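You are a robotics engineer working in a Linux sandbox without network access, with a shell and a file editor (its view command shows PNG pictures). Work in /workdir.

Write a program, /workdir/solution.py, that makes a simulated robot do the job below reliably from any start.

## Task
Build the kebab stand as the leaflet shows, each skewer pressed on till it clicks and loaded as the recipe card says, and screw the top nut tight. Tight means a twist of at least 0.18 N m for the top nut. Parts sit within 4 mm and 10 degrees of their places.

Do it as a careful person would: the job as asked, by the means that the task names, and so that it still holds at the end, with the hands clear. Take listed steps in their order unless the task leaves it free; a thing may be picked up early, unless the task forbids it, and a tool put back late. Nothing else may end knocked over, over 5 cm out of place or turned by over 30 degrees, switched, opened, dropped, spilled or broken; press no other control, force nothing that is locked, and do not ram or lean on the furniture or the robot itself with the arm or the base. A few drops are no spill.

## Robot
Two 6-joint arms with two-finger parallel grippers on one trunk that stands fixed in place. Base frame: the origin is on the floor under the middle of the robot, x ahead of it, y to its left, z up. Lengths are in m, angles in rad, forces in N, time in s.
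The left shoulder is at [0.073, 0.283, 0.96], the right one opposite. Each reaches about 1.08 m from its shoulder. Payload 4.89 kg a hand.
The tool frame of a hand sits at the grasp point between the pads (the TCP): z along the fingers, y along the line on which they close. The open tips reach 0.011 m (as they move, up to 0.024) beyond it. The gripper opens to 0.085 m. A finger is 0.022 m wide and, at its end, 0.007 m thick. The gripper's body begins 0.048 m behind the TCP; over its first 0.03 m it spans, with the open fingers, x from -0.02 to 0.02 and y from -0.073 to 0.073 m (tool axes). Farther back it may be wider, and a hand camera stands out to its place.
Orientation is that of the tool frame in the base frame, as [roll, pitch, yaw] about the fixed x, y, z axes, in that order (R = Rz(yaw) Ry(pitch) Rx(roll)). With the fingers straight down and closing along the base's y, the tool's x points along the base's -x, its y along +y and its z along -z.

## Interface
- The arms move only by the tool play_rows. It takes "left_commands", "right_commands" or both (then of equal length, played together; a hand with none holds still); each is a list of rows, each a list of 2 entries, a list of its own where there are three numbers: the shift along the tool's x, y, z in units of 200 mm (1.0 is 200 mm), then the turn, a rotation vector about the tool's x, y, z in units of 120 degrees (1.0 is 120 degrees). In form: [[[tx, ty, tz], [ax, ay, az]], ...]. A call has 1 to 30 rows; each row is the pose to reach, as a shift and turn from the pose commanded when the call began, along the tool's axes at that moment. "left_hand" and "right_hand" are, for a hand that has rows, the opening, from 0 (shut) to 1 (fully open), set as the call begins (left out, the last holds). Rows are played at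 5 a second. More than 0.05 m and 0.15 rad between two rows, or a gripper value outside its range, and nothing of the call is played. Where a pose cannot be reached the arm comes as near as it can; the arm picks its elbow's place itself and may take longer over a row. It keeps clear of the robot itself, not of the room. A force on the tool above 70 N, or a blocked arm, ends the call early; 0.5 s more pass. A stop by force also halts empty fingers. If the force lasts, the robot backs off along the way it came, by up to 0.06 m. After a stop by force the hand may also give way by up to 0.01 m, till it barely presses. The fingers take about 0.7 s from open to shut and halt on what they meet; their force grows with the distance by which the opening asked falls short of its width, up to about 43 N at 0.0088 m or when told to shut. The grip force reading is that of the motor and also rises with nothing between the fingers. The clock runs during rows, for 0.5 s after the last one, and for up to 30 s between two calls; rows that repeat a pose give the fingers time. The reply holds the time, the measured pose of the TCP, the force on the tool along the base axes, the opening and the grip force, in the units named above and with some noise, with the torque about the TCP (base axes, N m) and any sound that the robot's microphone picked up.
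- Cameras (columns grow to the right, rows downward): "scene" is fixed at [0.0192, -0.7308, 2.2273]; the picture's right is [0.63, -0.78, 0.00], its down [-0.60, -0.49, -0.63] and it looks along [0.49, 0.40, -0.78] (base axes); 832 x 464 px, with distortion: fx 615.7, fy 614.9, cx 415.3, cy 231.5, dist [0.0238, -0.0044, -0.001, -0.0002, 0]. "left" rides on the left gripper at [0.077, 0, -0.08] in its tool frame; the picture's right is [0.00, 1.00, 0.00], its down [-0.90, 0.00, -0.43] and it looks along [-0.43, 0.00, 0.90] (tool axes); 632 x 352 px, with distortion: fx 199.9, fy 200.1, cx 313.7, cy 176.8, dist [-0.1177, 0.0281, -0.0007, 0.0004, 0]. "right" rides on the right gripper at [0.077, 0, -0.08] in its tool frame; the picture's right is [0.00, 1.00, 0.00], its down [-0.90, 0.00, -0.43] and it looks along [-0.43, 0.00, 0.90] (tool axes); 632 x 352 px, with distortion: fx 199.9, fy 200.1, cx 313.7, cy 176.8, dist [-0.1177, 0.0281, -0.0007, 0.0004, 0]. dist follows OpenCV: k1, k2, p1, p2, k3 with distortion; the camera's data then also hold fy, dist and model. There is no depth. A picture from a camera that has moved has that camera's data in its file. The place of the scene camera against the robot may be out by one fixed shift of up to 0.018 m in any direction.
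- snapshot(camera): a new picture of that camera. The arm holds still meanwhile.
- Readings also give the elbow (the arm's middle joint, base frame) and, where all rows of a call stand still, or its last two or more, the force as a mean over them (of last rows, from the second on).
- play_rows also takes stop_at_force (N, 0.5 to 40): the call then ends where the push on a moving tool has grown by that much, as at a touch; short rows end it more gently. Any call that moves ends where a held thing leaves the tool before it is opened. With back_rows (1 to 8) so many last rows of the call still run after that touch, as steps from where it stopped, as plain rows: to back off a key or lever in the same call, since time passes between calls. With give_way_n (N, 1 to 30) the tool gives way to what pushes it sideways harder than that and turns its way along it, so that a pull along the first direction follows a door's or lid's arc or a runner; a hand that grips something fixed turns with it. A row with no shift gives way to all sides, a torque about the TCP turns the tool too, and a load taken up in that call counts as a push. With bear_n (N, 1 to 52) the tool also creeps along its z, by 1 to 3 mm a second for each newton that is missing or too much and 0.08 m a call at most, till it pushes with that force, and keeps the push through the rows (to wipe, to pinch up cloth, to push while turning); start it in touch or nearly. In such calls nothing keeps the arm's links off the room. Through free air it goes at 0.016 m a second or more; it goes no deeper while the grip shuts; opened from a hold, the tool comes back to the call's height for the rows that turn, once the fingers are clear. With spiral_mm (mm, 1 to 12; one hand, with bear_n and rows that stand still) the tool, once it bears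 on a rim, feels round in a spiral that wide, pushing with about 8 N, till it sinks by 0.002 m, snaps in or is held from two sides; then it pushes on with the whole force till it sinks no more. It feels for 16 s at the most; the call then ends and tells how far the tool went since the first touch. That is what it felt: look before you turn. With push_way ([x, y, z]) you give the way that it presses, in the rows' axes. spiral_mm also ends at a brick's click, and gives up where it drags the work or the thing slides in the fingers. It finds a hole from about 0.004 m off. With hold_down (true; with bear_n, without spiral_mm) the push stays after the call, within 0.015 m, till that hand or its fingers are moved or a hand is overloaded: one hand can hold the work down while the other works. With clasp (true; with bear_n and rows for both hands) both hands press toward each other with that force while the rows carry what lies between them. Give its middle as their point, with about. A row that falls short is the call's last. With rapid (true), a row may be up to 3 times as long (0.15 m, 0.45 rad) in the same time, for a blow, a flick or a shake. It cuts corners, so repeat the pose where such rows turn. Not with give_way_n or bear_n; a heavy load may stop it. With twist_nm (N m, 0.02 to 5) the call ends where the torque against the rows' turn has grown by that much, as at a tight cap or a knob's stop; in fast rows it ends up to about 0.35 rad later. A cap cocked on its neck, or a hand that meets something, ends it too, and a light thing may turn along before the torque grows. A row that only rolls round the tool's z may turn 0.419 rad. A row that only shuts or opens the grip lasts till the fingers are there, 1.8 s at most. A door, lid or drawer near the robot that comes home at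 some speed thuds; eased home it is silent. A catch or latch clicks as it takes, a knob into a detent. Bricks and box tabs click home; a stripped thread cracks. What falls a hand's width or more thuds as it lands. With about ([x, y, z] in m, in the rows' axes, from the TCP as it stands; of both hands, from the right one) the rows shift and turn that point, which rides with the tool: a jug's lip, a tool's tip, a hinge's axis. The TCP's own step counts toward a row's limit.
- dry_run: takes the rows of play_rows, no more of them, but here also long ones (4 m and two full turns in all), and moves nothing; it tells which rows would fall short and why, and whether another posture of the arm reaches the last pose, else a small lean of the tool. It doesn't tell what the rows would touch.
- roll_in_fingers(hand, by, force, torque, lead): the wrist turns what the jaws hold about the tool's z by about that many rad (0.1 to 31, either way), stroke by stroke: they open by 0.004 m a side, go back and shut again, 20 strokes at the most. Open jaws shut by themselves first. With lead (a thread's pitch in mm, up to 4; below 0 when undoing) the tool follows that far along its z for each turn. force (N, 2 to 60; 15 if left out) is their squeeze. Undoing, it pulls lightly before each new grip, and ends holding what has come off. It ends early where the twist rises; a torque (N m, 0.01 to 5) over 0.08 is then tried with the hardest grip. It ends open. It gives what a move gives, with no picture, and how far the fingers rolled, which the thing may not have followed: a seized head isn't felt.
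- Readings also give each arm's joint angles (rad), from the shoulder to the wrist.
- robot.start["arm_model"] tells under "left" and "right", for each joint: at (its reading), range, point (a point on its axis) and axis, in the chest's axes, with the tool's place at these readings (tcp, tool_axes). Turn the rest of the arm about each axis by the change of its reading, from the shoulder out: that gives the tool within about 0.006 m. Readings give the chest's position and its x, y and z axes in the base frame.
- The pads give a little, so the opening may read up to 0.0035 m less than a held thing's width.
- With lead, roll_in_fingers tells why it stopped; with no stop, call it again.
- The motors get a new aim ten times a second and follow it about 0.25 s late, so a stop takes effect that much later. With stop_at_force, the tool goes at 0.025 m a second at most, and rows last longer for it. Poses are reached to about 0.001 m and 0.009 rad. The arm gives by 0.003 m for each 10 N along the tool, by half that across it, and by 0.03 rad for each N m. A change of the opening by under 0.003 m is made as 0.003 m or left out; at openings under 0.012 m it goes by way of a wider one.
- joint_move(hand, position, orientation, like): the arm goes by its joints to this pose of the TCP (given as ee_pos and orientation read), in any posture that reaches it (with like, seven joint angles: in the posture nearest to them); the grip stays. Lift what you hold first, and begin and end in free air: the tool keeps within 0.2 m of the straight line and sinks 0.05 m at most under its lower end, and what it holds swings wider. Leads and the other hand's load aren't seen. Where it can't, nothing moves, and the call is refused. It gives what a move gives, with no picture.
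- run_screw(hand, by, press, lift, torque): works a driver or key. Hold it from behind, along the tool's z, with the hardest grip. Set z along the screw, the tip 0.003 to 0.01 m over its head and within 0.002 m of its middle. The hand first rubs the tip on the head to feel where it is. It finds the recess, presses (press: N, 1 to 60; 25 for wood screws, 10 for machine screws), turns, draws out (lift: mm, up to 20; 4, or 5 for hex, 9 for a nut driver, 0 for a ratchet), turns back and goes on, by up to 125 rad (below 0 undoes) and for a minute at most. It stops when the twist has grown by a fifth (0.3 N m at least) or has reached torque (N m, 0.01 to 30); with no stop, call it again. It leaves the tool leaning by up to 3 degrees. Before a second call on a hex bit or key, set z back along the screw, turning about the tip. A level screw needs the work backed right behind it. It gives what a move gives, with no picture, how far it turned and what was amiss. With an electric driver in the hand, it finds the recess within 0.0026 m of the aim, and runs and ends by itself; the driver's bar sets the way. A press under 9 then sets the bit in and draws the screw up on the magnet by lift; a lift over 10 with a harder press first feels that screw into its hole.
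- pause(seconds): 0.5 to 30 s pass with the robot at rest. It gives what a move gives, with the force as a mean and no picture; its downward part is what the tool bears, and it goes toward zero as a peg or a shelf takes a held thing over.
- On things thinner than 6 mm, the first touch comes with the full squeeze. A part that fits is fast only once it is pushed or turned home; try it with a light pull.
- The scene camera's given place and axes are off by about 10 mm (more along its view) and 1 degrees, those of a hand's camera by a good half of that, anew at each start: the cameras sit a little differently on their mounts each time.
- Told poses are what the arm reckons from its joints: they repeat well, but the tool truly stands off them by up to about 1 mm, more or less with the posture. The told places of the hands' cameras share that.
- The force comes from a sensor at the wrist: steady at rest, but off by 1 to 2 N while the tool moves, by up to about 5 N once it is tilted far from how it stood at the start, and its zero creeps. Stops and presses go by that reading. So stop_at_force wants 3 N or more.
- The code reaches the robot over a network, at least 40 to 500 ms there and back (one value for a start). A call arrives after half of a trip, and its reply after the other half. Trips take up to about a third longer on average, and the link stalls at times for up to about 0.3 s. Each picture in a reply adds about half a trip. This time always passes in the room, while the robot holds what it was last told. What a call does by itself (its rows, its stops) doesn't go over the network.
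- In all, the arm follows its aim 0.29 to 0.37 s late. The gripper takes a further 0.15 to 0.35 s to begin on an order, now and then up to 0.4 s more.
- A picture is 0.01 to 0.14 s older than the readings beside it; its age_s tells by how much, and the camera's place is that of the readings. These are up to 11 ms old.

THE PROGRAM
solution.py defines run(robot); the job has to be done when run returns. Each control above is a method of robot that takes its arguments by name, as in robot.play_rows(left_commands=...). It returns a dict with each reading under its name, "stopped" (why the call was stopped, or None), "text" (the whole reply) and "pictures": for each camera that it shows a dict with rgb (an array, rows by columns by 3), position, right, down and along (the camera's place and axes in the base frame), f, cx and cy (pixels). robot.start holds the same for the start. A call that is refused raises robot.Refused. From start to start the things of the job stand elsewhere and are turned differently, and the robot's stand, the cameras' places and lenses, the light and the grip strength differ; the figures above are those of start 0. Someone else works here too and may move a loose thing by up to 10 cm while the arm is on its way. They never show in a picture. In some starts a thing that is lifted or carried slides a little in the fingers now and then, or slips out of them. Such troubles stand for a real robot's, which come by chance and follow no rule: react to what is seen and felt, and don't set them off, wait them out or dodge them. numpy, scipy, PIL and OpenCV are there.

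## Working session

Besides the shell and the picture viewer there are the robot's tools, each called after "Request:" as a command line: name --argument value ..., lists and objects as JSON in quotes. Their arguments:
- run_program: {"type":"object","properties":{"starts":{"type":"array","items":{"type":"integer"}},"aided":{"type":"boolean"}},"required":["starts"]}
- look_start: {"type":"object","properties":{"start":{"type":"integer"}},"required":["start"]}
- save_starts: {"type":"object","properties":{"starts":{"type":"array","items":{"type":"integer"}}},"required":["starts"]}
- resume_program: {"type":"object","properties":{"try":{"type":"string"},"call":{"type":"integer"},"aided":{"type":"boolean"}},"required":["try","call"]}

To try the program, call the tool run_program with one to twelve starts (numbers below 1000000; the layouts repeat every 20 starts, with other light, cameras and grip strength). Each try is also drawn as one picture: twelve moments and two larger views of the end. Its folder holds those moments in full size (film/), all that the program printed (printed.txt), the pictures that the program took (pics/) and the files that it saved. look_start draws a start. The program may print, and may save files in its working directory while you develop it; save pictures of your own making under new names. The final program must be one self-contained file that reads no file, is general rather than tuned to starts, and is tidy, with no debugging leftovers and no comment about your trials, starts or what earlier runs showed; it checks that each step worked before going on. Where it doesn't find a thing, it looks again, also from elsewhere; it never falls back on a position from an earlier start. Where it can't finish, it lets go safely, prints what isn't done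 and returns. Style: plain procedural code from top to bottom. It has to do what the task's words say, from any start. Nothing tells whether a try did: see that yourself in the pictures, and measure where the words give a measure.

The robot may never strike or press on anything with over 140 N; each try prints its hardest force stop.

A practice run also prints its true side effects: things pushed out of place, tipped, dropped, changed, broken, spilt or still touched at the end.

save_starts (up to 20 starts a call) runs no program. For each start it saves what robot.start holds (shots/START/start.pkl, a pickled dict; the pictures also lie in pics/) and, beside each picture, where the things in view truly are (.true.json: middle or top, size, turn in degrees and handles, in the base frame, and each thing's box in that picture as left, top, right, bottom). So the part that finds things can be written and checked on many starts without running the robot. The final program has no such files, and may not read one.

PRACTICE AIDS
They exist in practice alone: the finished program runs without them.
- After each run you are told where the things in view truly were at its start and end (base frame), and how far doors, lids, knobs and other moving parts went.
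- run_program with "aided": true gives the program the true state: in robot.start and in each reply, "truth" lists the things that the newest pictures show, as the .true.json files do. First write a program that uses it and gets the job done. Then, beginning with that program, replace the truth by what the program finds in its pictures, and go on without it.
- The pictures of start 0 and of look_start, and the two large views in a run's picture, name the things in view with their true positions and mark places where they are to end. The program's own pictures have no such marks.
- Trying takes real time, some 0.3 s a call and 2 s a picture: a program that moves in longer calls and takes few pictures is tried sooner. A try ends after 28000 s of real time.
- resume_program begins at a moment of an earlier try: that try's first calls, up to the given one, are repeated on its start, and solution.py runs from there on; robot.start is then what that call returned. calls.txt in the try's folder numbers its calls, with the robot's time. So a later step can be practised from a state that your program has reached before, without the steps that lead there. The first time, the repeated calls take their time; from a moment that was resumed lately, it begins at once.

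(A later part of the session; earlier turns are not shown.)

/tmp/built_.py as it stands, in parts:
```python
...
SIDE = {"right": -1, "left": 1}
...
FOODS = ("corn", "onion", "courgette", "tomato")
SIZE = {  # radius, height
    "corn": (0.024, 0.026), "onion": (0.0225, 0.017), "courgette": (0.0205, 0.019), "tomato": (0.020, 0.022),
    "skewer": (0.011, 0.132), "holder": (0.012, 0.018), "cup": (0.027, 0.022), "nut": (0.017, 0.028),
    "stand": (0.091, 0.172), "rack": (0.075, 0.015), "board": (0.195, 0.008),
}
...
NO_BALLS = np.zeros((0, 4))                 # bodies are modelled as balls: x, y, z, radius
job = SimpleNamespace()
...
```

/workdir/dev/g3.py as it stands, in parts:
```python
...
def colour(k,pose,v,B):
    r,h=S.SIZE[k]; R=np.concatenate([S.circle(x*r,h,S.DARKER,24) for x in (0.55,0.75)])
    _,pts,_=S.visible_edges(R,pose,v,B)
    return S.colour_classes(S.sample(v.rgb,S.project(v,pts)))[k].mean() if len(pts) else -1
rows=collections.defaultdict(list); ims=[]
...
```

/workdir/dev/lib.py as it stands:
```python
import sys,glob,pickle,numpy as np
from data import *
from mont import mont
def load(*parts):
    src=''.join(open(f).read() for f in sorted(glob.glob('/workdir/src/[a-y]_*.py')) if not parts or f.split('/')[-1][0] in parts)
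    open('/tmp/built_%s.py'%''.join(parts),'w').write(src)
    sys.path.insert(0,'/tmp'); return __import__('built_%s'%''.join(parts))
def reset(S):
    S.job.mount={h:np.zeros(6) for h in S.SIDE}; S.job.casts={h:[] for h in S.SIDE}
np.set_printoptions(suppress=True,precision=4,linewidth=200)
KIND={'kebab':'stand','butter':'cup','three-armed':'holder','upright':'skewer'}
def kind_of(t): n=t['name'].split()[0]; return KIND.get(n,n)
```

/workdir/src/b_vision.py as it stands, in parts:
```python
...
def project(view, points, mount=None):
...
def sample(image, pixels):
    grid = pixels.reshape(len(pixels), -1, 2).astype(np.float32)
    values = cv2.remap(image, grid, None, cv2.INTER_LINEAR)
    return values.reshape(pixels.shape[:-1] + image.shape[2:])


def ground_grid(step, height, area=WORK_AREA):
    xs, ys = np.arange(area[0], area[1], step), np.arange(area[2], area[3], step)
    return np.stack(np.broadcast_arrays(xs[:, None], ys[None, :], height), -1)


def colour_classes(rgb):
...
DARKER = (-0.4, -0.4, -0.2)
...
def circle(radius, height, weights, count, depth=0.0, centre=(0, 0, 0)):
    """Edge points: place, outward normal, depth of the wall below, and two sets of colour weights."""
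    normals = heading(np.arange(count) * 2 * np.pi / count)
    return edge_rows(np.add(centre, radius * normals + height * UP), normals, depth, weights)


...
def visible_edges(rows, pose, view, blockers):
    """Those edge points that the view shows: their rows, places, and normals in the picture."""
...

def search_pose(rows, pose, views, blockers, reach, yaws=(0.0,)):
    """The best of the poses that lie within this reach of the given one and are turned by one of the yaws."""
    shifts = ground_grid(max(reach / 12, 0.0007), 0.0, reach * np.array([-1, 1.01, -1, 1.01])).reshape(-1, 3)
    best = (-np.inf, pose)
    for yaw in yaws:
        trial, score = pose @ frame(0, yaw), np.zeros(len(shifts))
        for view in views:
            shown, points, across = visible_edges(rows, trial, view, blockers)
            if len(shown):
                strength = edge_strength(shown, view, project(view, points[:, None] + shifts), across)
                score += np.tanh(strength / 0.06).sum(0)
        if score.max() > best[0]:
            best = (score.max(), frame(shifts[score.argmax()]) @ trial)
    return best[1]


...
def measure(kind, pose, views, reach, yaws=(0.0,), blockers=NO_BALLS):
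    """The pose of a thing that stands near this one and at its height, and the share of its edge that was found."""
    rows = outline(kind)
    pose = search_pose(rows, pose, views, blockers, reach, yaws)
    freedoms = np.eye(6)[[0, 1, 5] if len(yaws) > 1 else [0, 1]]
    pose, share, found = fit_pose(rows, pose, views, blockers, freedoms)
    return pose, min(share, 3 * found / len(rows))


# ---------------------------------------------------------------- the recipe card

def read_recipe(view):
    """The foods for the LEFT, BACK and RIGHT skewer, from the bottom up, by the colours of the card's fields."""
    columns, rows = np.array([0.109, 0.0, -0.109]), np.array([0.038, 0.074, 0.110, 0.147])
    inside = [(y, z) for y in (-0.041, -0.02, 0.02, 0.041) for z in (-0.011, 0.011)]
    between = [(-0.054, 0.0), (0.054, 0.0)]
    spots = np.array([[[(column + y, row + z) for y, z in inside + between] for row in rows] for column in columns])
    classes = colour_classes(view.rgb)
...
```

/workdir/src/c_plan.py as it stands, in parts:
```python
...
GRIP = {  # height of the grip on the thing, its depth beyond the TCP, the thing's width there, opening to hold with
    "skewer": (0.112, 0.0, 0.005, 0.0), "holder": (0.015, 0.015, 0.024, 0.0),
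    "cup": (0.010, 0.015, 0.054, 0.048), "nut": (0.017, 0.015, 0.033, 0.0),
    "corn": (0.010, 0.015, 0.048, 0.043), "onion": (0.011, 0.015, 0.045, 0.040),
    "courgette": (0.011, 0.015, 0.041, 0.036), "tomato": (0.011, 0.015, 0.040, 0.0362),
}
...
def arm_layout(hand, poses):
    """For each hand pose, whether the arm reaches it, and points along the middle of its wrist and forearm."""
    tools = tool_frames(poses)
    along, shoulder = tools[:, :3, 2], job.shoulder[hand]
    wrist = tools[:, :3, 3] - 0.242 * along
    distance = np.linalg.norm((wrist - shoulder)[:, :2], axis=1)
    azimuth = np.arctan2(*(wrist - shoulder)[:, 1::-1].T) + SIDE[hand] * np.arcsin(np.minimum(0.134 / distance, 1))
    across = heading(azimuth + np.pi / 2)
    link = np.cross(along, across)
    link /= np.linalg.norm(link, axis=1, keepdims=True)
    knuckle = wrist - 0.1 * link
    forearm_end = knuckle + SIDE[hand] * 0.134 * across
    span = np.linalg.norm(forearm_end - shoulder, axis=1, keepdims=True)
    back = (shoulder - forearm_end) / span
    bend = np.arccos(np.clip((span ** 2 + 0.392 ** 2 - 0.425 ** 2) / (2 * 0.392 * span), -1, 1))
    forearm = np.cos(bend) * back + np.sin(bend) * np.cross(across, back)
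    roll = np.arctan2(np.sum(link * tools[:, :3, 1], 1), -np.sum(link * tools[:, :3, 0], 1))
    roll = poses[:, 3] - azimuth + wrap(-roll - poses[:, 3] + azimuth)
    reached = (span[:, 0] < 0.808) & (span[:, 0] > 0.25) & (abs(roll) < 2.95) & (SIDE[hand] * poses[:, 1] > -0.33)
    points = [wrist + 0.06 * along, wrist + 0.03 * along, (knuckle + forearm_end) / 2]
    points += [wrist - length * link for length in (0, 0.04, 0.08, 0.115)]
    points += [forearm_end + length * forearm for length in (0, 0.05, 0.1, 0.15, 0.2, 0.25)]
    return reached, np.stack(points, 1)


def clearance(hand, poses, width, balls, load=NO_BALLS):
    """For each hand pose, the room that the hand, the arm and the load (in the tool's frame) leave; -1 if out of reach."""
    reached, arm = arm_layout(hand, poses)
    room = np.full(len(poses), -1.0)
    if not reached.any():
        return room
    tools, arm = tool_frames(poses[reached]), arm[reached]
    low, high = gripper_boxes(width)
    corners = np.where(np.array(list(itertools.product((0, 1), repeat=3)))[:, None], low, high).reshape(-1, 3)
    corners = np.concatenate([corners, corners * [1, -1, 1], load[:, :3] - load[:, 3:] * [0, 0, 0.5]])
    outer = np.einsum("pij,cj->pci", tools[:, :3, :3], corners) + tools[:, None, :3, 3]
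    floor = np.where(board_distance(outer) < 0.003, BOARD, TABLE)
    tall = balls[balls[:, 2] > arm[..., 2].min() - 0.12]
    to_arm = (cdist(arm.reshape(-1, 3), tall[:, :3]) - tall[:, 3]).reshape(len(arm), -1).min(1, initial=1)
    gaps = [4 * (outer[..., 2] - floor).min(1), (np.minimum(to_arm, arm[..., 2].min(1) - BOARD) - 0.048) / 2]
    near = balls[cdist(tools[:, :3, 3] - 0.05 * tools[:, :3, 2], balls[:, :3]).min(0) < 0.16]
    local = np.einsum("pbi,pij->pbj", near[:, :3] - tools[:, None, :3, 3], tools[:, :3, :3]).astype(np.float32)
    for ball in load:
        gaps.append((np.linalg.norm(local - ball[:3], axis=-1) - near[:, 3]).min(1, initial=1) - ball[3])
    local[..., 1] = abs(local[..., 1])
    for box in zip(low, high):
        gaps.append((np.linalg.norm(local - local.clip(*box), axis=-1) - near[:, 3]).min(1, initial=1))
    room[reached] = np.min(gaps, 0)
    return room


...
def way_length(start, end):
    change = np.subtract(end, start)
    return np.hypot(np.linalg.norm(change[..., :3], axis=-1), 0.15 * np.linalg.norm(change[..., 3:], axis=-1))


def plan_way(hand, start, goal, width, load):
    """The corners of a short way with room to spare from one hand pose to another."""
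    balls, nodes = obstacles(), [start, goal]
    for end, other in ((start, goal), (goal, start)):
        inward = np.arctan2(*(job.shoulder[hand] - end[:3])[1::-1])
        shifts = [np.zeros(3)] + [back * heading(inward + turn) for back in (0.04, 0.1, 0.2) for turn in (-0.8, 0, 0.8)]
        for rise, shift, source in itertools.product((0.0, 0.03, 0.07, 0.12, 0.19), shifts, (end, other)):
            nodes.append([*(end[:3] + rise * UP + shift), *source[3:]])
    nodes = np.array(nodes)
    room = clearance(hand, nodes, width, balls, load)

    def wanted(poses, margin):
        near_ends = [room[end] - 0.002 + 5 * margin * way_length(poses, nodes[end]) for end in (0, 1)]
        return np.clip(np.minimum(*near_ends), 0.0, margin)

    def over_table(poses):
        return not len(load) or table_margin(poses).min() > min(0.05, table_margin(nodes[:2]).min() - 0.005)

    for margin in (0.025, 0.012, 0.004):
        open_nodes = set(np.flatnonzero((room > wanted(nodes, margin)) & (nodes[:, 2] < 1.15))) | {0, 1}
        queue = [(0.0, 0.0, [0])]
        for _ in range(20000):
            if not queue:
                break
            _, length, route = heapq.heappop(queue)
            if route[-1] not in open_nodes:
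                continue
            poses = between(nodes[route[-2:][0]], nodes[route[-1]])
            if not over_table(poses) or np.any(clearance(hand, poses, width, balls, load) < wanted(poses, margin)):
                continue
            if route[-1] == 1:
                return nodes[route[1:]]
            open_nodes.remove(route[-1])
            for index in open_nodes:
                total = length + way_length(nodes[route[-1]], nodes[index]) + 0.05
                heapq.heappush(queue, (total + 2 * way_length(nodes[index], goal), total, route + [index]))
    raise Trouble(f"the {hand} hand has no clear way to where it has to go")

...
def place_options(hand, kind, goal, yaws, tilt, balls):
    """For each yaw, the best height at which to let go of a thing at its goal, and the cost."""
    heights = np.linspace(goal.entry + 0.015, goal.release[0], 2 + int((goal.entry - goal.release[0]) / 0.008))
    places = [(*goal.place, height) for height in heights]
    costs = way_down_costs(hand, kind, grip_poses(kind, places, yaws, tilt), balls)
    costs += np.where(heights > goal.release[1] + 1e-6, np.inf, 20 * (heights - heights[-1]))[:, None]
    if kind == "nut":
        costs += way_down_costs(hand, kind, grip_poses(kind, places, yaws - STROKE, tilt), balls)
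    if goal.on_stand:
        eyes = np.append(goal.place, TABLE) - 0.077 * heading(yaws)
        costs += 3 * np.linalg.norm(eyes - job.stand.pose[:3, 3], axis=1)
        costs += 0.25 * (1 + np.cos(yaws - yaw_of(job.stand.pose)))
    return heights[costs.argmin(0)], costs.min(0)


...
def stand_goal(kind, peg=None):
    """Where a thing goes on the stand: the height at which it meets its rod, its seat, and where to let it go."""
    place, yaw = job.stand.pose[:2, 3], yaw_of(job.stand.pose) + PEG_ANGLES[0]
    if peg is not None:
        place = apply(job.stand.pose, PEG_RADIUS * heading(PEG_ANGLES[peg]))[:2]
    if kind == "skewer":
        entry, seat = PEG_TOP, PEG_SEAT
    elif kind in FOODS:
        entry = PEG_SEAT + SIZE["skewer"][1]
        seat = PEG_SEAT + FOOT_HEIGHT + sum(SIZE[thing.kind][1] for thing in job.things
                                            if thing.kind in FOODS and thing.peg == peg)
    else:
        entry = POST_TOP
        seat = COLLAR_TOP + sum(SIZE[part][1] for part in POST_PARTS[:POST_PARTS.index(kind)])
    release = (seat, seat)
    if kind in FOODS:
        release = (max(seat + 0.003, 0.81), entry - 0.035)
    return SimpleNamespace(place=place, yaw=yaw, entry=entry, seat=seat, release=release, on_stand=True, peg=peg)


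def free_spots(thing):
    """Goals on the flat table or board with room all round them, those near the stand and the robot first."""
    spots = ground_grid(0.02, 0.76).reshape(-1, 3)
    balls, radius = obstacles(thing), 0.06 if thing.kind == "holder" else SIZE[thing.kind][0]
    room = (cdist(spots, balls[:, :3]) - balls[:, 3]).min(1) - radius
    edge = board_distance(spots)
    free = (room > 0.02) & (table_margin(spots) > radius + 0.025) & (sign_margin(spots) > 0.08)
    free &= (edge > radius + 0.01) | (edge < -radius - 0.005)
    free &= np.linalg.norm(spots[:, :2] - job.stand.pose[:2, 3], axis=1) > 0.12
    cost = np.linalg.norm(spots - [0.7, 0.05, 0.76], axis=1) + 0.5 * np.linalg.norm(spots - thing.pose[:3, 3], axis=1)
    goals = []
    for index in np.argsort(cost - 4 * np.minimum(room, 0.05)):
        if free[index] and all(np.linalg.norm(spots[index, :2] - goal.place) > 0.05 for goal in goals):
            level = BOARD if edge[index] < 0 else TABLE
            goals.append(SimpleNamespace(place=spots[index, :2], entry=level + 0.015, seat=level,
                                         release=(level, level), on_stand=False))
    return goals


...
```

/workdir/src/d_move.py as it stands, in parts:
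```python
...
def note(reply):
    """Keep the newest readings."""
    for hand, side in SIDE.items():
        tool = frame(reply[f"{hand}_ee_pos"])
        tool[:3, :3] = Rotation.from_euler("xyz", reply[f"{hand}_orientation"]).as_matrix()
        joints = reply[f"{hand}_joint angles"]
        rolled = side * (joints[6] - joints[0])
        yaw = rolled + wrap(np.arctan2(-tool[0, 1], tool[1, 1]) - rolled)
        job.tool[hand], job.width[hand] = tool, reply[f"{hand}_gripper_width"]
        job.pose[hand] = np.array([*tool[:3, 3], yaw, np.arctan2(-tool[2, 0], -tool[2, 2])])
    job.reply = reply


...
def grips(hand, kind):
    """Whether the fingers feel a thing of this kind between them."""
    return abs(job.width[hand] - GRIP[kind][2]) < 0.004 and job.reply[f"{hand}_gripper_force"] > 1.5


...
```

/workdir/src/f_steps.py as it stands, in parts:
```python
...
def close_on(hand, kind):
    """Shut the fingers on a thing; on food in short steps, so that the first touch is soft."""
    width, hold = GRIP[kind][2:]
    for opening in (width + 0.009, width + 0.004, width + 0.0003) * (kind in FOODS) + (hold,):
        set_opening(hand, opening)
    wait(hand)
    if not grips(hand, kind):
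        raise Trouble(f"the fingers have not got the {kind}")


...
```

```bash
cd /workdir/dev; sed -i 's/S.colour_classes(S.sample(v.rgb,S.project(v,pts)))\[k\]/S.colour_classes(S.sample(v.rgb,S.project(v,pts))[None])[k]/' g3.py; time OMP_NUM_THREADS=1 python3 g3.py
```

```text
skewer 31 min [0.25 0.25 0.  ] med [0.41 0.41 0.22] max [0.85 0.85 0.54]
corn 18 min [0.85 0.5  0.   0.   0.   0.12] med [1.   0.76 0.28 0.   0.38 0.27] max [1.   1.   0.53 0.   0.52 0.43]
onion 22 min [0.71 1.   0.   0.   0.   0.57] med [0.99 1.   0.12 0.   0.47 0.83] max [1.   1.   0.41 0.08 0.58 0.95]
courgette 25 min [0.64 0.77 0.26 0.   0.35 0.54] med [0.92 1.   0.34 0.   0.48 0.73] max [1.   1.   0.52 0.15 0.55 0.9 ]
tomato 17 min [0.97 0.68 0.02 0.   0.   0.21] med [1.   1.   0.32 0.02 0.22 0.5 ] max [1.   1.   0.46 0.07 0.49 0.68]
holder 4 min [0.62 0.62 0.25] med [0.75 0.75 0.28] max [0.86 0.86 0.38]
cup 4 min [0.6  0.66 0.21] med [0.65 0.71 0.38] max [0.75 0.79 0.41]
nut 4 min [0.65 0.64 0.02] med [0.84 0.87 0.11] max [0.91 0.92 0.13]
real	0m5.746s
user	0m4.043s
sys	0m0.617s
```

```bash
cd /workdir; cat /tmp/cl.py | head -30; sed -n 1,140p runs/020_start7/log.txt | cut -c1-190
```

```text
import re,sys,glob
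for f in sorted(glob.glob(sys.argv[1]+'/log.txt')):
    L=open(f).read().split('\n'); print('==',f)
    last={}
    for i,l in enumerate(L):
        m=re.match(r'#(\d+) real \d+ TAKE (\w+) \[(.*?)\] (\w+) tilt (\S+) yaw (\S+)',l)
        if not m: continue
        seq=[];seen=False
        for k in L[i+1:i+16]:
            if 'stop=4' in k and not seen: seen=True; continue
            if 'measure' in k and seen or 'Trouble' in k: break
            mm=re.search(r't(\d+) .*\[(.*?)\] F \[(.*?)\].* w (\S+) (\S+)',k)
            if seen and mm: seq.append('%.1f/%s%s'%(float(mm[4])*1000,mm[5],'!'*('STOP' in k)))
        if m[2] in sys.argv[2].split(','): print(m[1],m[2][:3],m[4][0],'z',m[3].split()[-1],'t',m[5],'prev',last.get(m[4],'-')[:3],' '.join(seq[-3:]))
        last[m[4]]=m[2]
#2 real 5 SURVEY 
  #3 t8 r hand=1.0 [ 0.5    -0.4997  1.0503] F [1.4, -0.1, 0.1] Tz 0.01 w 0.0852 0.1  
  #26 t58 l hand=1.0 [0.4993 0.5004 1.0496] F [0.8, -0.9, -0.2] Tz -0.02 w 0.0852 0.1  
#42 real 107 TAKE_STOCK 
   mount {'right': array([-0.0027, -0.0084,  0.0094,  0.0024, -0.0014, -0.0004]), 'left': array([-0.0004,  0.0006, -0.0094, -0.0079,  0.0061,  0.0002])} 
    sta[ 0.734 -0.175] ske[ 0.658 -0.471] ske[ 0.655 -0.421] ske[ 0.652 -0.371] hol[ 0.766 -0.435] cup[ 0.675 -0.563] nut[ 0.76  -0.678] cor[ 0.589 -0.06 ] cor[0.668 0.107] cor[ 0.941 -0.12 
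#45 real 135 CLEAR_BEHIND_STAND 
#45 real 136 FIT_ON ('skewer', 0)
#45 real 136 TAKE skewer [ 0.658 -0.471  0.745] right tilt 0 yaw 100 -> 100 stand rel 0.750 cost 0.1
  #48 t135 r hand=0.224 [ 0.6583 -0.4708  0.9118] F [0.7, -0.5, 0.8] Tz 0.0 w 0.0189 0.0  
  #49 measure skewer q0.99 moved [-0.6 -0.1  0. ] 0.0 err [  5.8 -99.9  -0. ] tilt 0
  #51 t141 r stop=4 [ 0.6575 -0.4711  0.8573] F [0.0, 0.0, 1.1] Tz -0.01 w 0.0189 0.1  
  #52 t142 r hand=0.0 [ 0.6576 -0.4712  0.8573] F [0.6, 0.8, 0.4] Tz 0.0 w 0.0048 30.1  
  #53 t144 r  [ 0.6576 -0.4712  0.8573] F [0.5, 0.7, 0.3] Tz 0.0 w 0.0048 31.1  
  #54 measure skewer q0.97 moved [-0.   0.1  0. ] 0.0 err [  5.8 -99.7  -0. ] tilt 0
  #56 held skewer in take: err [  5.8 -99.2  34.7] tilt 0
  #61 held skewer in thread: err [ 55.5 240.7  30.6] tilt 0
  #61 measure stand q0.96 moved [-0.3 -0.3  0. ] 0.0 err [ 0.7 -0.3  0. ] yaw -0.5 tilt 0
  #65 t169 r stop=4 [ 0.7069 -0.1296  0.8636] F [-0.2, -0.2, 1.1] Tz -0.01 w 0.0048 29.9 STOP  the force on the tool changed by as m 
  #66 t170 r hand=0.224 [ 0.7069 -0.1296  0.8636] F [-0.2, 0.0, 0.7] Tz -0.01 w 0.0189 0.0  
  #68 t174 r hand=0.0 [ 0.7065 -0.1297  0.9179] F [0.6, -0.1, 0.4] Tz -0.02 w 0.0 26.2  
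  #72 t179 r stop=4 [ 0.7105 -0.1288  0.9072] F [-0.2, -0.3, 1.4] Tz -0.01 w 0.0 26.1 STOP  the force on the tool changed by as m 
  #73 t181 r bear=15 push= [ 0.7106 -0.1291  0.906 ] F [-1.7, 0.2, 14.4] Tz -0.01 w 0.0 26.5  snap
  #76 t186 r hand=0.471 [ 0.7104 -0.129   0.9361] F [-0.3, 0.0, 0.3] Tz -0.03 w 0.0399 0.2  
#77 real 227 FIT_ON ('skewer', 1)
#77 real 227 TAKE skewer [ 0.655 -0.421  0.745] right tilt 0 yaw 50 -> 40 stand rel 0.750 cost 0.0
  #81 t196 r hand=0.224 [ 0.6557 -0.421   0.9123] F [-0.1, 0.0, 0.3] Tz 0.0 w 0.0189 0.0  
  #82 measure skewer q0.96 moved [-0.3 -0.2  0. ] 0.0 err [  2.9 -50.   -0. ] tilt 0
  #84 t202 r stop=4 [ 0.6544 -0.4208  0.8568] F [0.3, 0.0, 0.9] Tz 0.0 w 0.0189 0.1  
  #85 t204 r hand=0.0 [ 0.6544 -0.4211  0.8571] F [0.2, 0.0, 1.1] Tz 0.01 w 0.0048 29.6  
  #86 t205 r  [ 0.6544 -0.4211  0.8571] F [0.3, 0.1, 1.0] Tz 0.0 w 0.0048 30.1  
  #87 measure skewer q0.95 moved [-0.1  0.4  0. ] 0.0 err [  2.8 -49.6  -0. ] tilt 0
  #89 held skewer in take: err [  2.9 -49.5  35. ] tilt 0
  #93 held skewer in thread: err [133.9 197.8  29.8] tilt 0
  #93 measure stand q0.99 moved [-0.   0.2  0. ] 0.1 err [ 0.7 -0.2  0. ] yaw -0.4 tilt 0
  #97 t225 r stop=4 [ 0.7853 -0.1729  0.8637] F [0.8, 0.4, 1.6] Tz 0.01 w 0.0048 29.8 STOP  the force on the tool changed by as m 
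  #98 t227 r hand=0.224 [ 0.7848 -0.1731  0.8636] F [0.9, 0.3, 0.8] Tz 0.0 w 0.0189 0.1  
  #100 t230 r hand=0.0 [ 0.7847 -0.1732  0.9178] F [0.9, 0.1, 0.6] Tz -0.03 w 0.0 26.6  
  #104 t236 r stop=4 [ 0.7884 -0.1752  0.9075] F [-0.4, 1.1, 1.3] Tz 0.0 w 0.0 26.1 STOP  the force on the tool changed by as m 
  #105 t238 r bear=15 push= [ 0.7886 -0.1747  0.906 ] F [-0.6, -1.1, 13.6] Tz 0.02 w 0.0 26.7  snap
  #108 t243 r hand=0.471 [ 0.7889 -0.1743  0.9358] F [0.7, 0.4, -0.1] Tz -0.02 w 0.0399 0.0  
#109 real 296 FIT_ON ('skewer', 2)
#109 real 296 TAKE skewer [ 0.652 -0.371  0.745] right tilt 0 yaw 70 -> 70 stand rel 0.750 cost 0.2
  #112 t250 r hand=0.224 [ 0.6522 -0.3702  0.912 ] F [0.0, 0.1, 0.6] Tz -0.02 w 0.0189 0.1  
  #113 measure skewer q0.96 moved [-0.3  0.1  0. ] 0.0 err [-0.3  0.2 -0. ] tilt 0
  #115 t256 r stop=4 [ 0.6516 -0.3711  0.8567] F [0.1, -0.1, 0.6] Tz -0.01 w 0.0189 0.0  
  #116 t258 r hand=0.0 [ 0.6516 -0.3711  0.8566] F [0.1, -0.2, 0.7] Tz 0.0 w 0.0048 30.1  
  #117 t259 r  [ 0.6517 -0.3711  0.8566] F [0.0, 0.0, 0.8] Tz 0.0 w 0.0048 30.3  
  #118 measure skewer q0.96 moved [-0.3  0.4  0. ] 0.0 err [-0.5  0.5 -0. ] tilt 0
  #120 held skewer in take: err [ 0.2  0.5 -0.2] tilt 0
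  #122 held skewer in thread: err [-0.6  0.7  0.1] tilt 1
  #122 measure stand q0.99 moved [ 0.  -0.5  0. ] 0.2 err [-0.3 -0.7  0. ] yaw -0.2 tilt 0
  #124 t270 r stop=4 [ 0.7092 -0.22    0.8629] F [0.1, 0.2, 1.6] Tz 0.0 w 0.0048 29.8 STOP  the force on the tool changed by as m 
  #125 t271 r hand=0.224 [ 0.7092 -0.22    0.8629] F [0.0, 0.4, 0.8] Tz 0.0 w 0.0189 0.0  
  #127 t275 r hand=0.0 [ 0.7092 -0.2203  0.918 ] F [0.3, -0.1, 0.3] Tz -0.04 w 0.0 26.4  
  #131 t280 r stop=4 [ 0.7123 -0.2219  0.9073] F [0.2, 0.2, 1.7] Tz 0.0 w 0.0 25.6 STOP  the force on the tool changed by as m 
  #132 t282 r bear=15 push= [ 0.7124 -0.2215  0.9061] F [-2.7, -0.8, 14.7] Tz 0.0 w 0.0 26.9  snap
  #135 t287 r hand=0.471 [ 0.7124 -0.2216  0.936 ] F [-0.3, -0.2, 0.3] Tz -0.03 w 0.0399 0.0  
#136 real 349 FIT_ON ('corn', 0)
#136 real 351 TAKE corn [ 0.589 -0.06   0.74 ] right tilt 0 yaw 90 -> 90 stand rel 0.820 cost 0.6
  #139 t297 r hand=0.729 [ 0.5897 -0.0604  0.8193] F [0.1, -0.1, 0.5] Tz -0.01 w 0.0621 0.0  
  #140 measure corn q1.00 moved [-0.6 -0.   0. ] 0.0 err [-0.3 -0.1  0. ] tilt 0
  #142 t302 r stop=4 [ 0.5888 -0.0601  0.7649] F [0.0, -0.3, 0.9] Tz -0.01 w 0.0621 0.0  
  #143 t304 r hand=0.671 [ 0.5888 -0.0601  0.7649] F [0.0, -0.2, 0.8] Tz 0.0 w 0.0568 0.0  
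  #144 t306 r hand=0.612 [ 0.5888 -0.0601  0.7649] F [-0.1, -0.1, 0.7] Tz -0.01 w 0.052 0.0  
  #145 t308 r hand=0.568 [ 0.5888 -0.0601  0.7649] F [0.1, -0.5, 0.7] Tz -0.01 w 0.0479 0.0  
  #146 t309 r hand=0.506 [ 0.5887 -0.0601  0.7651] F [-0.3, -0.5, 1.1] Tz -0.02 w 0.0476 17.3  
  #147 t311 r  [ 0.5887 -0.0601  0.7651] F [0.0, -0.4, 0.8] Tz -0.02 w 0.0476 17.7  
  #148 measure corn q0.97 moved [-0.3  0.1  0. ] 0.0 err [-0.7  0.   0. ] tilt 0
  #150 held corn in take: err [-1.   0.1 -0.1] tilt 0
  #153 held corn in thread: err [-0.9 -0.4 -0.4] tilt 1
  #153 measure stand q0.98 moved [0.1 0.4 0. ] 0.0 err [-0.2 -0.3  0. ] yaw -0.2 tilt 0
  #156 t325 r stop=4 [ 0.7065 -0.1313  0.8935] F [0.0, 0.0, 0.5] Tz -0.02 w 0.0476 17.3  
  #157 t328 r stop=4 [ 0.7066 -0.1314  0.8446] F [0.0, -0.1, 0.1] Tz 0.0 w 0.0476 16.9  
  #158 t330 r hand=0.729 [ 0.7067 -0.1313  0.8446] F [0.0, -0.2, 0.2] Tz 0.0 w 0.0621 0.1  
#160 real 401 FIT_ON ('onion', 1)
#160 real 403 TAKE onion [0.663 0.22  0.748] right tilt 0 yaw 40 -> 40 stand rel 0.820 cost 1.0
  #162 t340 r hand=0.694 [0.6622 0.22   0.8305] F [-0.1, -0.5, 0.3] Tz -0.02 w 0.0588 0.0  
  #163 measure onion q0.86 moved [0.2 0.5 0. ] 0.0 err [0.4 0.1 0.5] tilt 0
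  #165 t346 r stop=4 [0.6634 0.2201 0.774 ] F [0.5, -0.1, 0.7] Tz -0.01 w 0.0588 0.2  
  #166 t348 r hand=0.635 [0.6635 0.22   0.774 ] F [0.2, -0.5, 0.6] Tz 0.0 w 0.0541 0.0  
  #167 t349 r hand=0.576 [0.6635 0.22   0.7739] F [0.1, -0.6, 0.4] Tz 0.01 w 0.0488 0.1  
  #168 t351 r hand=0.533 [0.6635 0.22   0.7739] F [0.3, -0.4, 0.4] Tz -0.01 w 0.0461 0.0  
  #169 t353 r hand=0.471 [0.6634 0.2201 0.7745] F [-0.5, 0.0, 0.7] Tz -0.01 w 0.0432 9.0  
  #170 t354 r  [0.6634 0.2201 0.7745] F [-0.5, 0.1, 0.8] Tz -0.01 w 0.0432 8.7  
  #171 measure onion q0.61 moved [0.6 0.2 0. ] 0.0 err [ 1.   0.3 -0.5] tilt 0
  #173 held onion in take: err [0.7 0.3 0.6] tilt 1
  #176 held onion in thread: err [ 0.5  0.3 -0.7] tilt 0
  #176 measure stand q0.99 moved [0.2 0.1 0. ] -0.1 err [-0.1 -0.2 -0. ] yaw -0.3 tilt 0
  #180 t372 r stop=4 [ 0.7861 -0.1733  0.8943] F [0.7, 0.4, 0.4] Tz 0.0 w 0.0432 9.2  
  #181 t375 r stop=4 [ 0.7863 -0.1734  0.8465] F [-0.3, 0.3, 0.4] Tz -0.01 w 0.0432 9.2  
  #182 t376 r hand=0.694 [ 0.7863 -0.1734  0.8465] F [-0.3, 0.5, 0.7] Tz -0.01 w 0.0592 0.1  
#184 real 458 FIT_ON ('courgette', 2)
#184 real 460 TAKE courgette [0.778 0.111 0.748] right tilt 0 yaw 70 -> 70 stand rel 0.820 cost 1.4
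  #187 t388 r hand=0.647 [0.7777 0.1122 0.8298] F [0.0, -0.2, 0.3] Tz 0.0 w 0.0553 0.0  
  #188 measure courgette q0.78 moved [-0.1  0.8  0. ] 0.0 err [0.  0.3 0.5] tilt 0
  #190 t394 r stop=4 [0.7787 0.1122 0.7741] F [0.6, 0.0, 0.9] Tz 0.0 w 0.0553 0.0  
  #191 t395 r hand=0.588 [0.7787 0.1122 0.774 ] F [0.9, 0.1, 0.8] Tz 0.01 w 0.05 0.1  
  #192 t397 r hand=0.529 [0.7787 0.1122 0.7741] F [0.9, -0.1, 0.8] Tz 0.0 w 0.0452 0.0  
  #193 t399 r hand=0.486 [0.7787 0.1122 0.7741] F [0.8, 0.0, 0.7] Tz 0.0 w 0.0411 0.0  
  #194 t400 r hand=0.424 [0.7787 0.1122 0.7744] F [1.0, -0.2, 1.0] Tz 0.0 w 0.0388 9.5  
  #195 t402 r  [0.7787 0.1122 0.7744] F [1.0, -0.2, 1.1] Tz 0.0 w 0.0388 9.7  
  #196 measure courgette q0.80 moved [ 0.2 -0.1  0. ] 0.0 err [0.3 0.2 0.5] tilt 0
  #198 held courgette in take: err [0.4 0.1 0.1] tilt 0
  #201 held courgette in thread: err [-0.1  0.4 -0. ] tilt 0
  #201 measure stand q1.00 moved [-0.3 -0.7  0. ] 0.3 err [-0.4 -0.9 -0. ] yaw -0.0 tilt 0
  #203 t417 r stop=4 [ 0.7094 -0.2208  0.8946] F [0.4, 0.5, 0.7] Tz 0.0 w 0.0388 10.5  
  #204 t420 r stop=4 [ 0.7093 -0.2208  0.8457] F [0.6, 0.8, 0.4] Tz 0.0 w 0.0388 9.6  
  #205 t421 r hand=0.647 [ 0.7092 -0.2208  0.8456] F [0.6, 0.2, 0.4] Tz 0.0 w 0.0547 0.0  
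#207 real 515 FIT_ON ('onion', 0)
#207 real 516 TAKE onion [0.789 0.211 0.748] left tilt 0 yaw 90 -> 90 stand rel 0.820 cost 1.0
  #210 t436 l hand=0.694 [0.7891 0.2111 0.829 ] F [0.0, 0.5, -0.7] Tz 0.0 w 0.0592 0.1  
  #211 measure onion q0.99 moved [-0.6 -0.1  0. ] 0.0 err [-0.2 -0.9  0.5] tilt 0
  #213 t442 l stop=4 [0.7889 0.211  0.774 ] F [0.1, 0.0, -0.7] Tz 0.01 w 0.0592 0.2  
  #214 t444 l hand=0.635 [0.7889 0.211  0.7739] F [0.0, 0.0, -0.7] Tz 0.02 w 0.0544 0.1  
  #215 t445 l hand=0.576 [0.7889 0.211  0.7739] F [-0.3, 0.0, -0.7] Tz 0.01 w 0.0491 0.1  
  #216 t447 l hand=0.533 [0.7889 0.211  0.7739] F [-0.1, -0.2, -0.6] Tz 0.01 w 0.0452 0.0  
  #217 t448 l hand=0.471 [0.7889 0.2109 0.7743] F [0.0, 0.1, -0.3] Tz 0.01 w 0.0423 8.9  
  #218 t450 l  [0.7889 0.2109 0.7743] F [0.1, -0.1, -0.2] Tz 0.01 w 0.0423 9.1  
  #219 measure onion q0.86 moved [-0.  -0.1  0. ] 0.0 err [-0.2 -1.   0.5] tilt 0
  #221 held onion in take: err [-0.  -0.8  0.1] tilt 0
  #224 held onion in thread: err [-0.8 -1.  -0. ] tilt 0
  #224 measure stand q1.00 moved [-0.4  0.2  0. ] 0.0 err [-0.8 -0.7 -0. ] yaw -0.0 tilt 0
  #228 t467 l stop=4 [ 0.7057 -0.1316  0.8933] F [0.1, 0.0, -0.7] Tz 0.0 w 0.0423 8.8  
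  #229 t470 l stop=4 [ 0.706  -0.1312  0.8464] F [0.0, 0.0, -0.8] Tz 0.0 w 0.0423 8.7  
  #230 t471 l hand=0.694 [ 0.706  -0.1311  0.8463] F [0.2, 0.0, -0.6] Tz 0.01 w 0.0588 0.0  
#232 real 576 FIT_ON ('courgette', 1)
#232 real 576 TAKE courgette [0.9   0.288 0.74 ] left tilt 10 yaw -20 -> -20 stand rel 0.820 cost 2.2
  #234 t482 l hand=0.647 [0.897  0.2894 0.8216] F [0.6, -1.0, -0.5] Tz 0.02 w 0.0547 0.1  
  #235 measure courgette q0.96 moved [-0.   0.3  0. ] 0.0 err [-0.3 -0.6  0.5] tilt 0
  #237 t488 l stop=4 [0.8969 0.289  0.7671] F [0.4, -0.5, -0.2] Tz 0.04 w 0.0547 0.1  
  #238 t489 l hand=0.588 [0.897  0.289  0.7672] F [0.3, -0.3, -0.1] Tz 0.03 w 0.05 0.1  
  #239 t491 l hand=0.529 [0.8969 0.289  0.7672] F [0.5, -0.3, -0.1] Tz 0.03 w 0.0449 0.0  
  #240 t492 l hand=0.486 [0.897  0.289  0.7672] F [0.1, -0.5, -0.4] Tz 0.04 w 0.042 0.0  
  #241 t494 l hand=0.424 [0.8969 0.289  0.7675] F [0.3, -0.4, -0.2] Tz 0.03 w 0.0388 10.9  
  #242 t496 l  [0.8969 0.289  0.7675] F [0.2, -0.3, -0.1] Tz 0.03 w 0.0388 11.1  
  #243 measure courgette q0.89 moved [0.3 0.5 0. ] 0.0 err [ 0.  -0.1 -0.5] tilt 0
  #245 held courgette in take: err [ 0.   0.1 -0.4] tilt 0
  #248 held courgette in thread: err [0.2 0.7 0.2] tilt 0
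  #248 measure stand q0.98 moved [-0.1  0.   0. ] 0.0 err [-0.8 -0.6 -0. ] yaw -0.0 tilt 0
```

```bash
cd /workdir; grep -n "SCREW_TIGHT" runs/020_start1/log.txt; awk '/SCREW_TIGHT/{f=1} f' runs/020_start1/log.txt | grep -v " r  \[\| l  \[" | cut -c1-150 | sed -n '1,75p'
```

```text
323:#523 real 1124 SCREW_TIGHT 
#523 real 1124 SCREW_TIGHT 
  #524 t917 r twist=0.1 [ 0.7823 -0.1116  0.9378] F [1.5, -2.6, 0.3] Tz 0.04 w 0.0335 44.4  
  #525 t918 r hand=0.553 [ 0.7822 -0.1105  0.9375] F [0.0, 0.0, -0.2] Tz 0.03 w 0.0468 0.2  
  #527 t924 r hand=0.0 [ 0.7832 -0.1114  0.9379] F [0.5, -1.7, 0.6] Tz 0.0 w 0.0335 44.9  
  #529 t933 r twist=0.1 [ 0.7823 -0.1114  0.9374] F [-0.9, -4.5, 2.7] Tz 0.06 w 0.0335 44.8  
  #530 t935 r hand=0.553 [ 0.7822 -0.1115  0.9374] F [0.4, 0.0, 0.5] Tz 0.03 w 0.0471 0.1  
  #532 t942 r hand=0.0 [ 0.7842 -0.1101  0.937 ] F [0.7, -2.4, 1.6] Tz 0.02 w 0.0335 44.3  
  #534 t948 r twist=0.1 [ 0.7821 -0.1108  0.9368] F [-1.9, -3.9, 0.9] Tz 0.04 w 0.0335 44.1  
  #535 t949 r hand=0.553 [ 0.7821 -0.1109  0.9368] F [-0.1, 0.7, 0.5] Tz 0.01 w 0.0468 0.2  
  #537 t956 r hand=0.0 [ 0.784  -0.1092  0.9365] F [-0.2, 2.9, 0.7] Tz 0.03 w 0.0335 45.0  
  #539 t964 r twist=0.1 [ 0.7827 -0.1103  0.936 ] F [-1.0, 0.5, -0.2] Tz 0.03 w 0.0335 45.4  
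  #540 t965 r hand=0.553 [ 0.7828 -0.1103  0.9362] F [0.0, 0.4, 0.4] Tz 0.01 w 0.0468 0.1  
  #542 t972 r hand=0.0 [ 0.7837 -0.1106  0.9371] F [-1.0, 3.2, 2.1] Tz 0.02 w 0.0335 44.9  
  #544 t979 r twist=0.1 [ 0.7836 -0.1107  0.9368] F [3.6, 3.2, 2.8] Tz 0.06 w 0.0335 44.6  
  #545 t980 r hand=0.553 [ 0.7837 -0.1107  0.9368] F [0.1, 0.5, -0.5] Tz 0.03 w 0.0471 0.0  
  #547 t987 r hand=0.0 [ 0.7827 -0.1107  0.9345] F [0.8, 2.2, 0.2] Tz 0.02 w 0.0335 44.6  
  #549 t993 r twist=0.1 [ 0.784  -0.1114  0.9344] F [1.7, -2.2, -5.8] Tz 0.04 w 0.0335 44.7  
  #550 t995 r hand=0.553 [ 0.7841 -0.1116  0.9343] F [0.4, 0.1, 0.2] Tz 0.01 w 0.0468 0.0  
  #552 t1001 r hand=0.0 [ 0.7828 -0.1116  0.9382] F [0.9, -2.3, 1.7] Tz 0.02 w 0.0335 43.7  
  #554 t1007 r twist=0.1 [ 0.7839 -0.11    0.938 ] F [4.6, -1.0, 5.5] Tz 0.04 w 0.0335 44.9  
  #555 t1010 r hand=0.553 [ 0.7839 -0.11    0.938 ] F [0.1, 0.6, 0.0] Tz 0.01 w 0.0468 0.1  
  #557 t1016 r hand=0.0 [ 0.7825 -0.111   0.9321] F [0.2, -2.3, 0.8] Tz 0.01 w 0.0335 45.1  
  #559 t1024 r twist=0.1 [ 0.7833 -0.1094  0.9317] F [1.3, -1.1, -9.2] Tz 0.05 w 0.0335 44.1  
  #560 t1026 r hand=0.553 [ 0.7834 -0.1094  0.9318] F [0.4, 0.5, 0.1] Tz 0.02 w 0.0468 0.0  
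  #562 t1032 r hand=0.0 [ 0.7828 -0.1107  0.9389] F [0.0, 2.6, 1.4] Tz -0.01 w 0.0335 44.7  
  #564 t1038 r twist=0.1 [ 0.7827 -0.1107  0.9385] F [-0.2, 1.8, 7.3] Tz 0.05 w 0.0335 44.4  
  #565 t1039 r hand=0.553 [ 0.7826 -0.1108  0.9386] F [0.5, 0.2, -0.2] Tz 0.02 w 0.0468 0.0  
  #567 t1046 r hand=0.0 [ 0.7833 -0.1104  0.9304] F [0.3, 0.6, -0.1] Tz 0.01 w 0.0332 44.6  
  #569 t1053 r twist=0.1 [ 0.7839 -0.111   0.9303] F [0.0, 0.6, -12.1] Tz 0.02 w 0.0332 44.3  
  #570 t1055 r hand=0.553 [ 0.7843 -0.1114  0.9301] F [0.5, 0.1, -0.5] Tz 0.01 w 0.0468 0.0  
  #572 t1061 r hand=0.0 [ 0.7828 -0.1107  0.9391] F [1.0, -2.7, 0.1] Tz 0.04 w 0.0341 44.7  
  #574 t1067 r twist=0.1 [ 0.7844 -0.1099  0.9384] F [3.1, -1.2, 8.2] Tz 0.05 w 0.0341 45.0  
  #575 t1069 r hand=0.553 [ 0.7844 -0.1099  0.9385] F [-0.6, 0.2, -0.3] Tz 0.0 w 0.0471 0.0  
  #577 t1075 r hand=0.0 [ 0.7819 -0.1114  0.9295] F [0.9, -1.6, 0.5] Tz -0.01 w 0.0335 45.4  
  #579 t1082 r twist=0.1 [ 0.7832 -0.1097  0.9295] F [0.8, 0.2, -12.3] Tz 0.01 w 0.0335 45.1  
  #580 t1084 r hand=0.553 [ 0.7834 -0.1106  0.9295] F [0.5, 0.1, -0.4] Tz 0.02 w 0.0468 0.1  
  #582 t1090 r hand=0.0 [ 0.7829 -0.1112  0.9378] F [0.8, -2.1, 0.4] Tz 0.02 w 0.0335 45.4  
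  #584 t1097 r twist=0.1 [ 0.7824 -0.1113  0.9376] F [-2.1, -5.8, 7.6] Tz 0.03 w 0.0335 44.7  
  #585 t1098 r hand=0.553 [ 0.7824 -0.1114  0.9376] F [0.3, 0.2, 0.2] Tz 0.01 w 0.0471 0.1  
  #587 t1104 r hand=0.0 [ 0.7842 -0.1097  0.9301] F [0.6, -2.6, 0.8] Tz 0.0 w 0.0335 44.8  
  #589 t1111 r twist=0.1 [ 0.7829 -0.1099  0.9297] F [0.8, -0.5, -8.3] Tz 0.01 w 0.0335 44.8  
  #590 t1113 r hand=0.553 [ 0.7829 -0.1099  0.9298] F [0.0, 0.4, 0.2] Tz 0.01 w 0.0468 0.1  
  #592 t1119 r hand=0.0 [ 0.7834 -0.1094  0.9364] F [-1.4, 2.8, 1.9] Tz -0.02 w 0.0335 45.2  
  #594 t1126 r twist=0.1 [ 0.7839 -0.1099  0.9363] F [2.5, 4.4, 6.8] Tz 0.04 w 0.0335 45.0  
  #595 t1128 r hand=0.553 [ 0.7839 -0.1098  0.9363] F [0.4, 0.4, -0.4] Tz 0.0 w 0.0468 0.1  
  #597 t1135 r hand=0.0 [ 0.7819 -0.1115  0.929 ] F [-0.7, 2.7, 0.6] Tz 0.01 w 0.0332 44.3  
  #599 t1142 r twist=0.1 [ 0.7839 -0.1112  0.9285] F [-1.1, -0.1, -9.9] Tz 0.03 w 0.0332 45.1  
  #600 t1144 r hand=0.553 [ 0.7839 -0.1113  0.9285] F [0.5, 0.5, -0.1] Tz 0.0 w 0.0468 0.1  
  #602 t1151 r hand=0.0 [ 0.7827 -0.112   0.9361] F [0.5, -2.3, 1.0] Tz 0.03 w 0.0341 45.1  
  #604 t1157 r twist=0.1 [ 0.7834 -0.1112  0.9359] F [-1.3, -5.6, 7.6] Tz 0.05 w 0.0341 44.9  
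  #605 t1158 r hand=0.553 [ 0.7833 -0.1114  0.9359] F [0.1, 0.4, -0.2] Tz 0.01 w 0.0471 0.0  
  #607 t1165 r hand=0.0 [ 0.7835 -0.11    0.9285] F [-1.7, -3.8, 0.8] Tz 0.02 w 0.0335 44.6  
  #609 t1171 r twist=0.1 [ 0.7832 -0.1097  0.9282] F [-0.6, 0.0, -9.2] Tz 0.04 w 0.0335 44.8  
  #610 t1173 r hand=0.553 [ 0.7832 -0.1097  0.9282] F [0.4, 0.0, 0.0] Tz 0.0 w 0.0468 0.0  
  #612 t1179 r hand=0.0 [ 0.7834 -0.1098  0.935 ] F [0.0, 2.8, 1.0] Tz 0.04 w 0.0335 44.3  
  #614 t1186 r twist=0.1 [ 0.7833 -0.1098  0.9348] F [0.0, 1.9, 0.3] Tz -0.12 w 0.0335 45.1 STOP  the torque grew by the amount asked;  
  #615 t1187 r hand=0.553 [ 0.7833 -0.1098  0.9348] F [0.1, 0.3, -0.2] Tz 0.02 w 0.0468 0.0  
  #617 t1194 r hand=0.0 [ 0.7832 -0.1105  0.9316] F [-1.4, 2.4, 0.7] Tz 0.01 w 0.0335 44.6  
  #619 t1197 r bear=12 push= [ 0.7832 -0.1106  0.9316] F [-3.1, 2.2, 13.3] Tz 0.0 w 0.0335 45.2  
  #620 t1200 r twist=0.28 bear=12 push= [ 0.7832 -0.1105  0.9316] F [0.7, 1.3, 0.6] Tz -0.18 w 0.0335 44.9 STOP  the torque grew by the amount asked; 
  #621 t1201 r hand=0.553 [ 0.7832 -0.1105  0.9316] F [0.3, 0.5, 0.1] Tz 0.0 w 0.0468 0.0  
END real 1897 ALL IN PLACE
```

```bash
cd /workdir; cp -r src src_020; python3 - <<'EOF'
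import re
def sub(path, old, new):
    s=open(path).read(); assert s.count(old)==1,(path,old,s.count(old)); open(path,'w').write(s.replace(old,new))
B='src/b_vision.py'; C='src/c_plan.py'; D='src/d_move.py'; E='src/e_survey.py'
sub(B,'''def search_pose(rows, pose, views, blockers, reach, yaws=(0.0,)):
    """The best of the poses that lie within this reach of the given one and are turned by one of the yaws."""
    shifts = ground_grid(max(reach / 12, 0.0007), 0.0, reach * np.array([-1, 1.01, -1, 1.01])).reshape(-1, 3)
''','''def search_pose(rows, pose, views, blockers, shifts, yaws=(0.0,)):
    """The best of the poses that differ from the given one by one of the shifts and one of the yaws."""
''')
sub(B,'''    pose = search_pose(rows, pose, views, blockers, reach, yaws)
''','''    shifts = ground_grid(max(reach / 12, 0.0007), 0.0, reach * np.array([-1, 1.01, -1, 1.01])).reshape(-1, 3)
    pose = search_pose(rows, pose, views, blockers, shifts, yaws)
''')
sub(B,'''    return pose, min(share, 3 * found / len(rows))
''','''    return pose, min(share, 3 * found / len(rows))


def shows(view, kind, pose, blockers):
    """Whether the view shows a thing of this kind at this pose."""
    if kind not in FOODS:
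        return measure(kind, pose, [view], 0.002, blockers=blockers)[1] > 0.5
    radius, height = SIZE[kind]
    top = visible_edges(circle(0.75 * radius, height, DARKER, 36), pose, view, blockers)[1]
    return len(top) > 8 and colour_classes(sample(view.rgb, project(view, top)[None]))[kind].mean() > 0.35
''')
sub(C,'"tomato": (0.011, 0.015, 0.040, 0.0362)','"tomato": (0.011, 0.015, 0.040, 0.034)')
sub(C,'''"""For each hand pose, whether the arm reaches it, and points along the middle of its wrist and forearm."""''',
 '''"""For each hand pose, how much reach the arm has to spare, and points along its wrist and forearm."""''')
sub(C,'''    reached = (span[:, 0] < 0.808) & (span[:, 0] > 0.25) & (abs(roll) < 2.95) & (SIDE[hand] * poses[:, 1] > -0.33)
''','''    spare = [0.808 - span[:, 0], span[:, 0] - 0.25, 0.1 * (2.95 - abs(roll)), SIDE[hand] * poses[:, 1] + 0.33]
''')
sub(C,'    return reached, np.stack(points, 1)','    return np.min(spare, 0), np.stack(points, 1)')
sub(C,'''def clearance(hand, poses, width, balls, load=NO_BALLS):
    """For each hand pose, the room that the hand, the arm and the load (in the tool's frame) leave; -1 if out of reach."""
    reached, arm = arm_layout(hand, poses)
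    room = np.full(len(poses), -1.0)
''','''def clearance(hand, poses, width, balls, load=NO_BALLS, overreach=0.0):
    """For each hand pose, the room round the hand, the arm and the load (in the tool's frame); -1 if out of reach."""
    spare, arm = arm_layout(hand, poses)
    reached, room = spare > -overreach, np.full(len(poses), -1.0)
''')
sub(C,'''    room = clearance(hand, nodes, width, balls, load)

    def wanted(poses, margin):
        near_ends = [room[end] - 0.002 + 5 * margin * way_length(poses, nodes[end]) for end in (0, 1)]
        return np.clip(np.minimum(*near_ends), 0.0, margin)
''','''    overreach = max(0.002 - arm_layout(hand, nodes[:1])[0][0], 0.004)
    room = clearance(hand, nodes, width, balls, load, overreach)

    def wanted(poses, margin):
        near_ends = [room[end] - 0.002 + 5 * margin * way_length(poses, nodes[end]) for end in (0, 1)]
        return np.minimum(np.minimum(near_ends[0], np.maximum(near_ends[1], 0.0)), margin).clip(min(room[0] - 0.002, 0))

    def clear(poses, margin):
        return np.all(clearance(hand, poses, width, balls, load, overreach) >= wanted(poses, margin))
''')
sub(C,'''            if not over_table(poses) or np.any(clearance(hand, poses, width, balls, load) < wanted(poses, margin)):
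''','''            if not over_table(poses) or not clear(poses, margin):
''')
sub(C,'''    heights = np.linspace(goal.entry + 0.015, goal.release[0], 2 + int((goal.entry - goal.release[0]) / 0.008))
''','''    heights = np.linspace(goal.hover, goal.release[0], 2 + int((goal.hover - goal.release[0]) / 0.011))
''')
sub(C,'''    """Where a thing goes on the stand: the height at which it meets its rod, its seat, and where to let it go."""''',
'''    """Where a thing goes on the stand, and its heights: over its rod, at the rod's end, when let go, and seated."""''')
sub(C,'''    release = (seat, seat)
    if kind in FOODS:
        release = (max(seat + 0.003, 0.81), entry - 0.035)
    return SimpleNamespace(place=place, yaw=yaw, entry=entry, seat=seat, release=release, on_stand=True, peg=peg)
''','''    release = np.maximum(seat + 0.008, (0.81, entry - 0.035)) if kind in FOODS else (seat, seat)
    return SimpleNamespace(place=place, yaw=yaw, hover=entry + (0.05 if kind == "skewer" else 0.015), entry=entry,
                           release=release, seat=seat, on_stand=True, peg=peg)
''')
sub(C,'''            goals.append(SimpleNamespace(place=spots[index, :2], entry=level + 0.015, seat=level,
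                                         release=(level, level), on_stand=False))''','''            goals.append(SimpleNamespace(place=spots[index, :2], hover=level + 0.04, release=(level, level),
                                         seat=level, on_stand=False))''')
sub(D,'''    job.reply = reply
''','''    job.reply, job.clicked = reply, job.clicked or "snap" in str(reply.get("heard"))
''')
sub(D,'''    return abs(job.width[hand] - GRIP[kind][2]) < 0.004 and job.reply[f"{hand}_gripper_force"] > 1.5''',
'''    width, hold = GRIP[kind][2:]
    return max(hold, width - 0.006) < job.width[hand] < width + 0.004 and job.reply[f"{hand}_gripper_force"] > 1.5''')
EOF
grep -h "hand=0.4 \|hand=0.376\|hand=0.388" runs/02[1-5]_start10/log.txt | head -12 | cut -c1-140; grep -c . runs/02[1-5]_start10/log.txt; python3 /tmp/cl.py 'runs/020_start[0-4]' onion,courgette,corn | awk '{print $2,$NF}' | sort | awk '{a[$1]=a[$1]" "$2} END{for(k in a)print k,a[k]}'
```

```text
oni  40.3/0.1 42.5/7.9 42.5/8.3 42.7/8.0 42.7/8.1 42.8/7.8 42.8/8.5 42.8/9.3 43.2/7.5 43.2/8.4 43.2/8.5 43.2/9.1 43.2/9.2 43.2/9.2
cor  46.8/14.4 47.3/12.6 47.5/12.3 47.5/13.5 47.5/14.3 47.5/15.0 47.6/13.1 47.6/14.0 47.7/17.8 47.7/19.8
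runs/020_start4/log.txt  runs/020_start4/log.txt
runs/020_start3/log.txt  runs/020_start3/log.txt
cou  38.8/9.1 38.9/7.5 38.9/7.9 38.9/8.1 38.9/8.6 38.9/9.4 39.1/10.6 39.1/8.7 39.1/8.9 39.1/9.1 39.1/9.5 39.1/9.8 39.2/7.8 39.2/8.3 39.6/7.2
runs/020_start2/log.txt  runs/020_start2/log.txt
runs/020_start1/log.txt  runs/020_start1/log.txt
runs/020_start0/log.txt  runs/020_start0/log.txtgrep: runs/02[1-5]_start10/log.txt: No such file or directory
grep: runs/02[1-5]_start10/log.txt: No such file or directory
```

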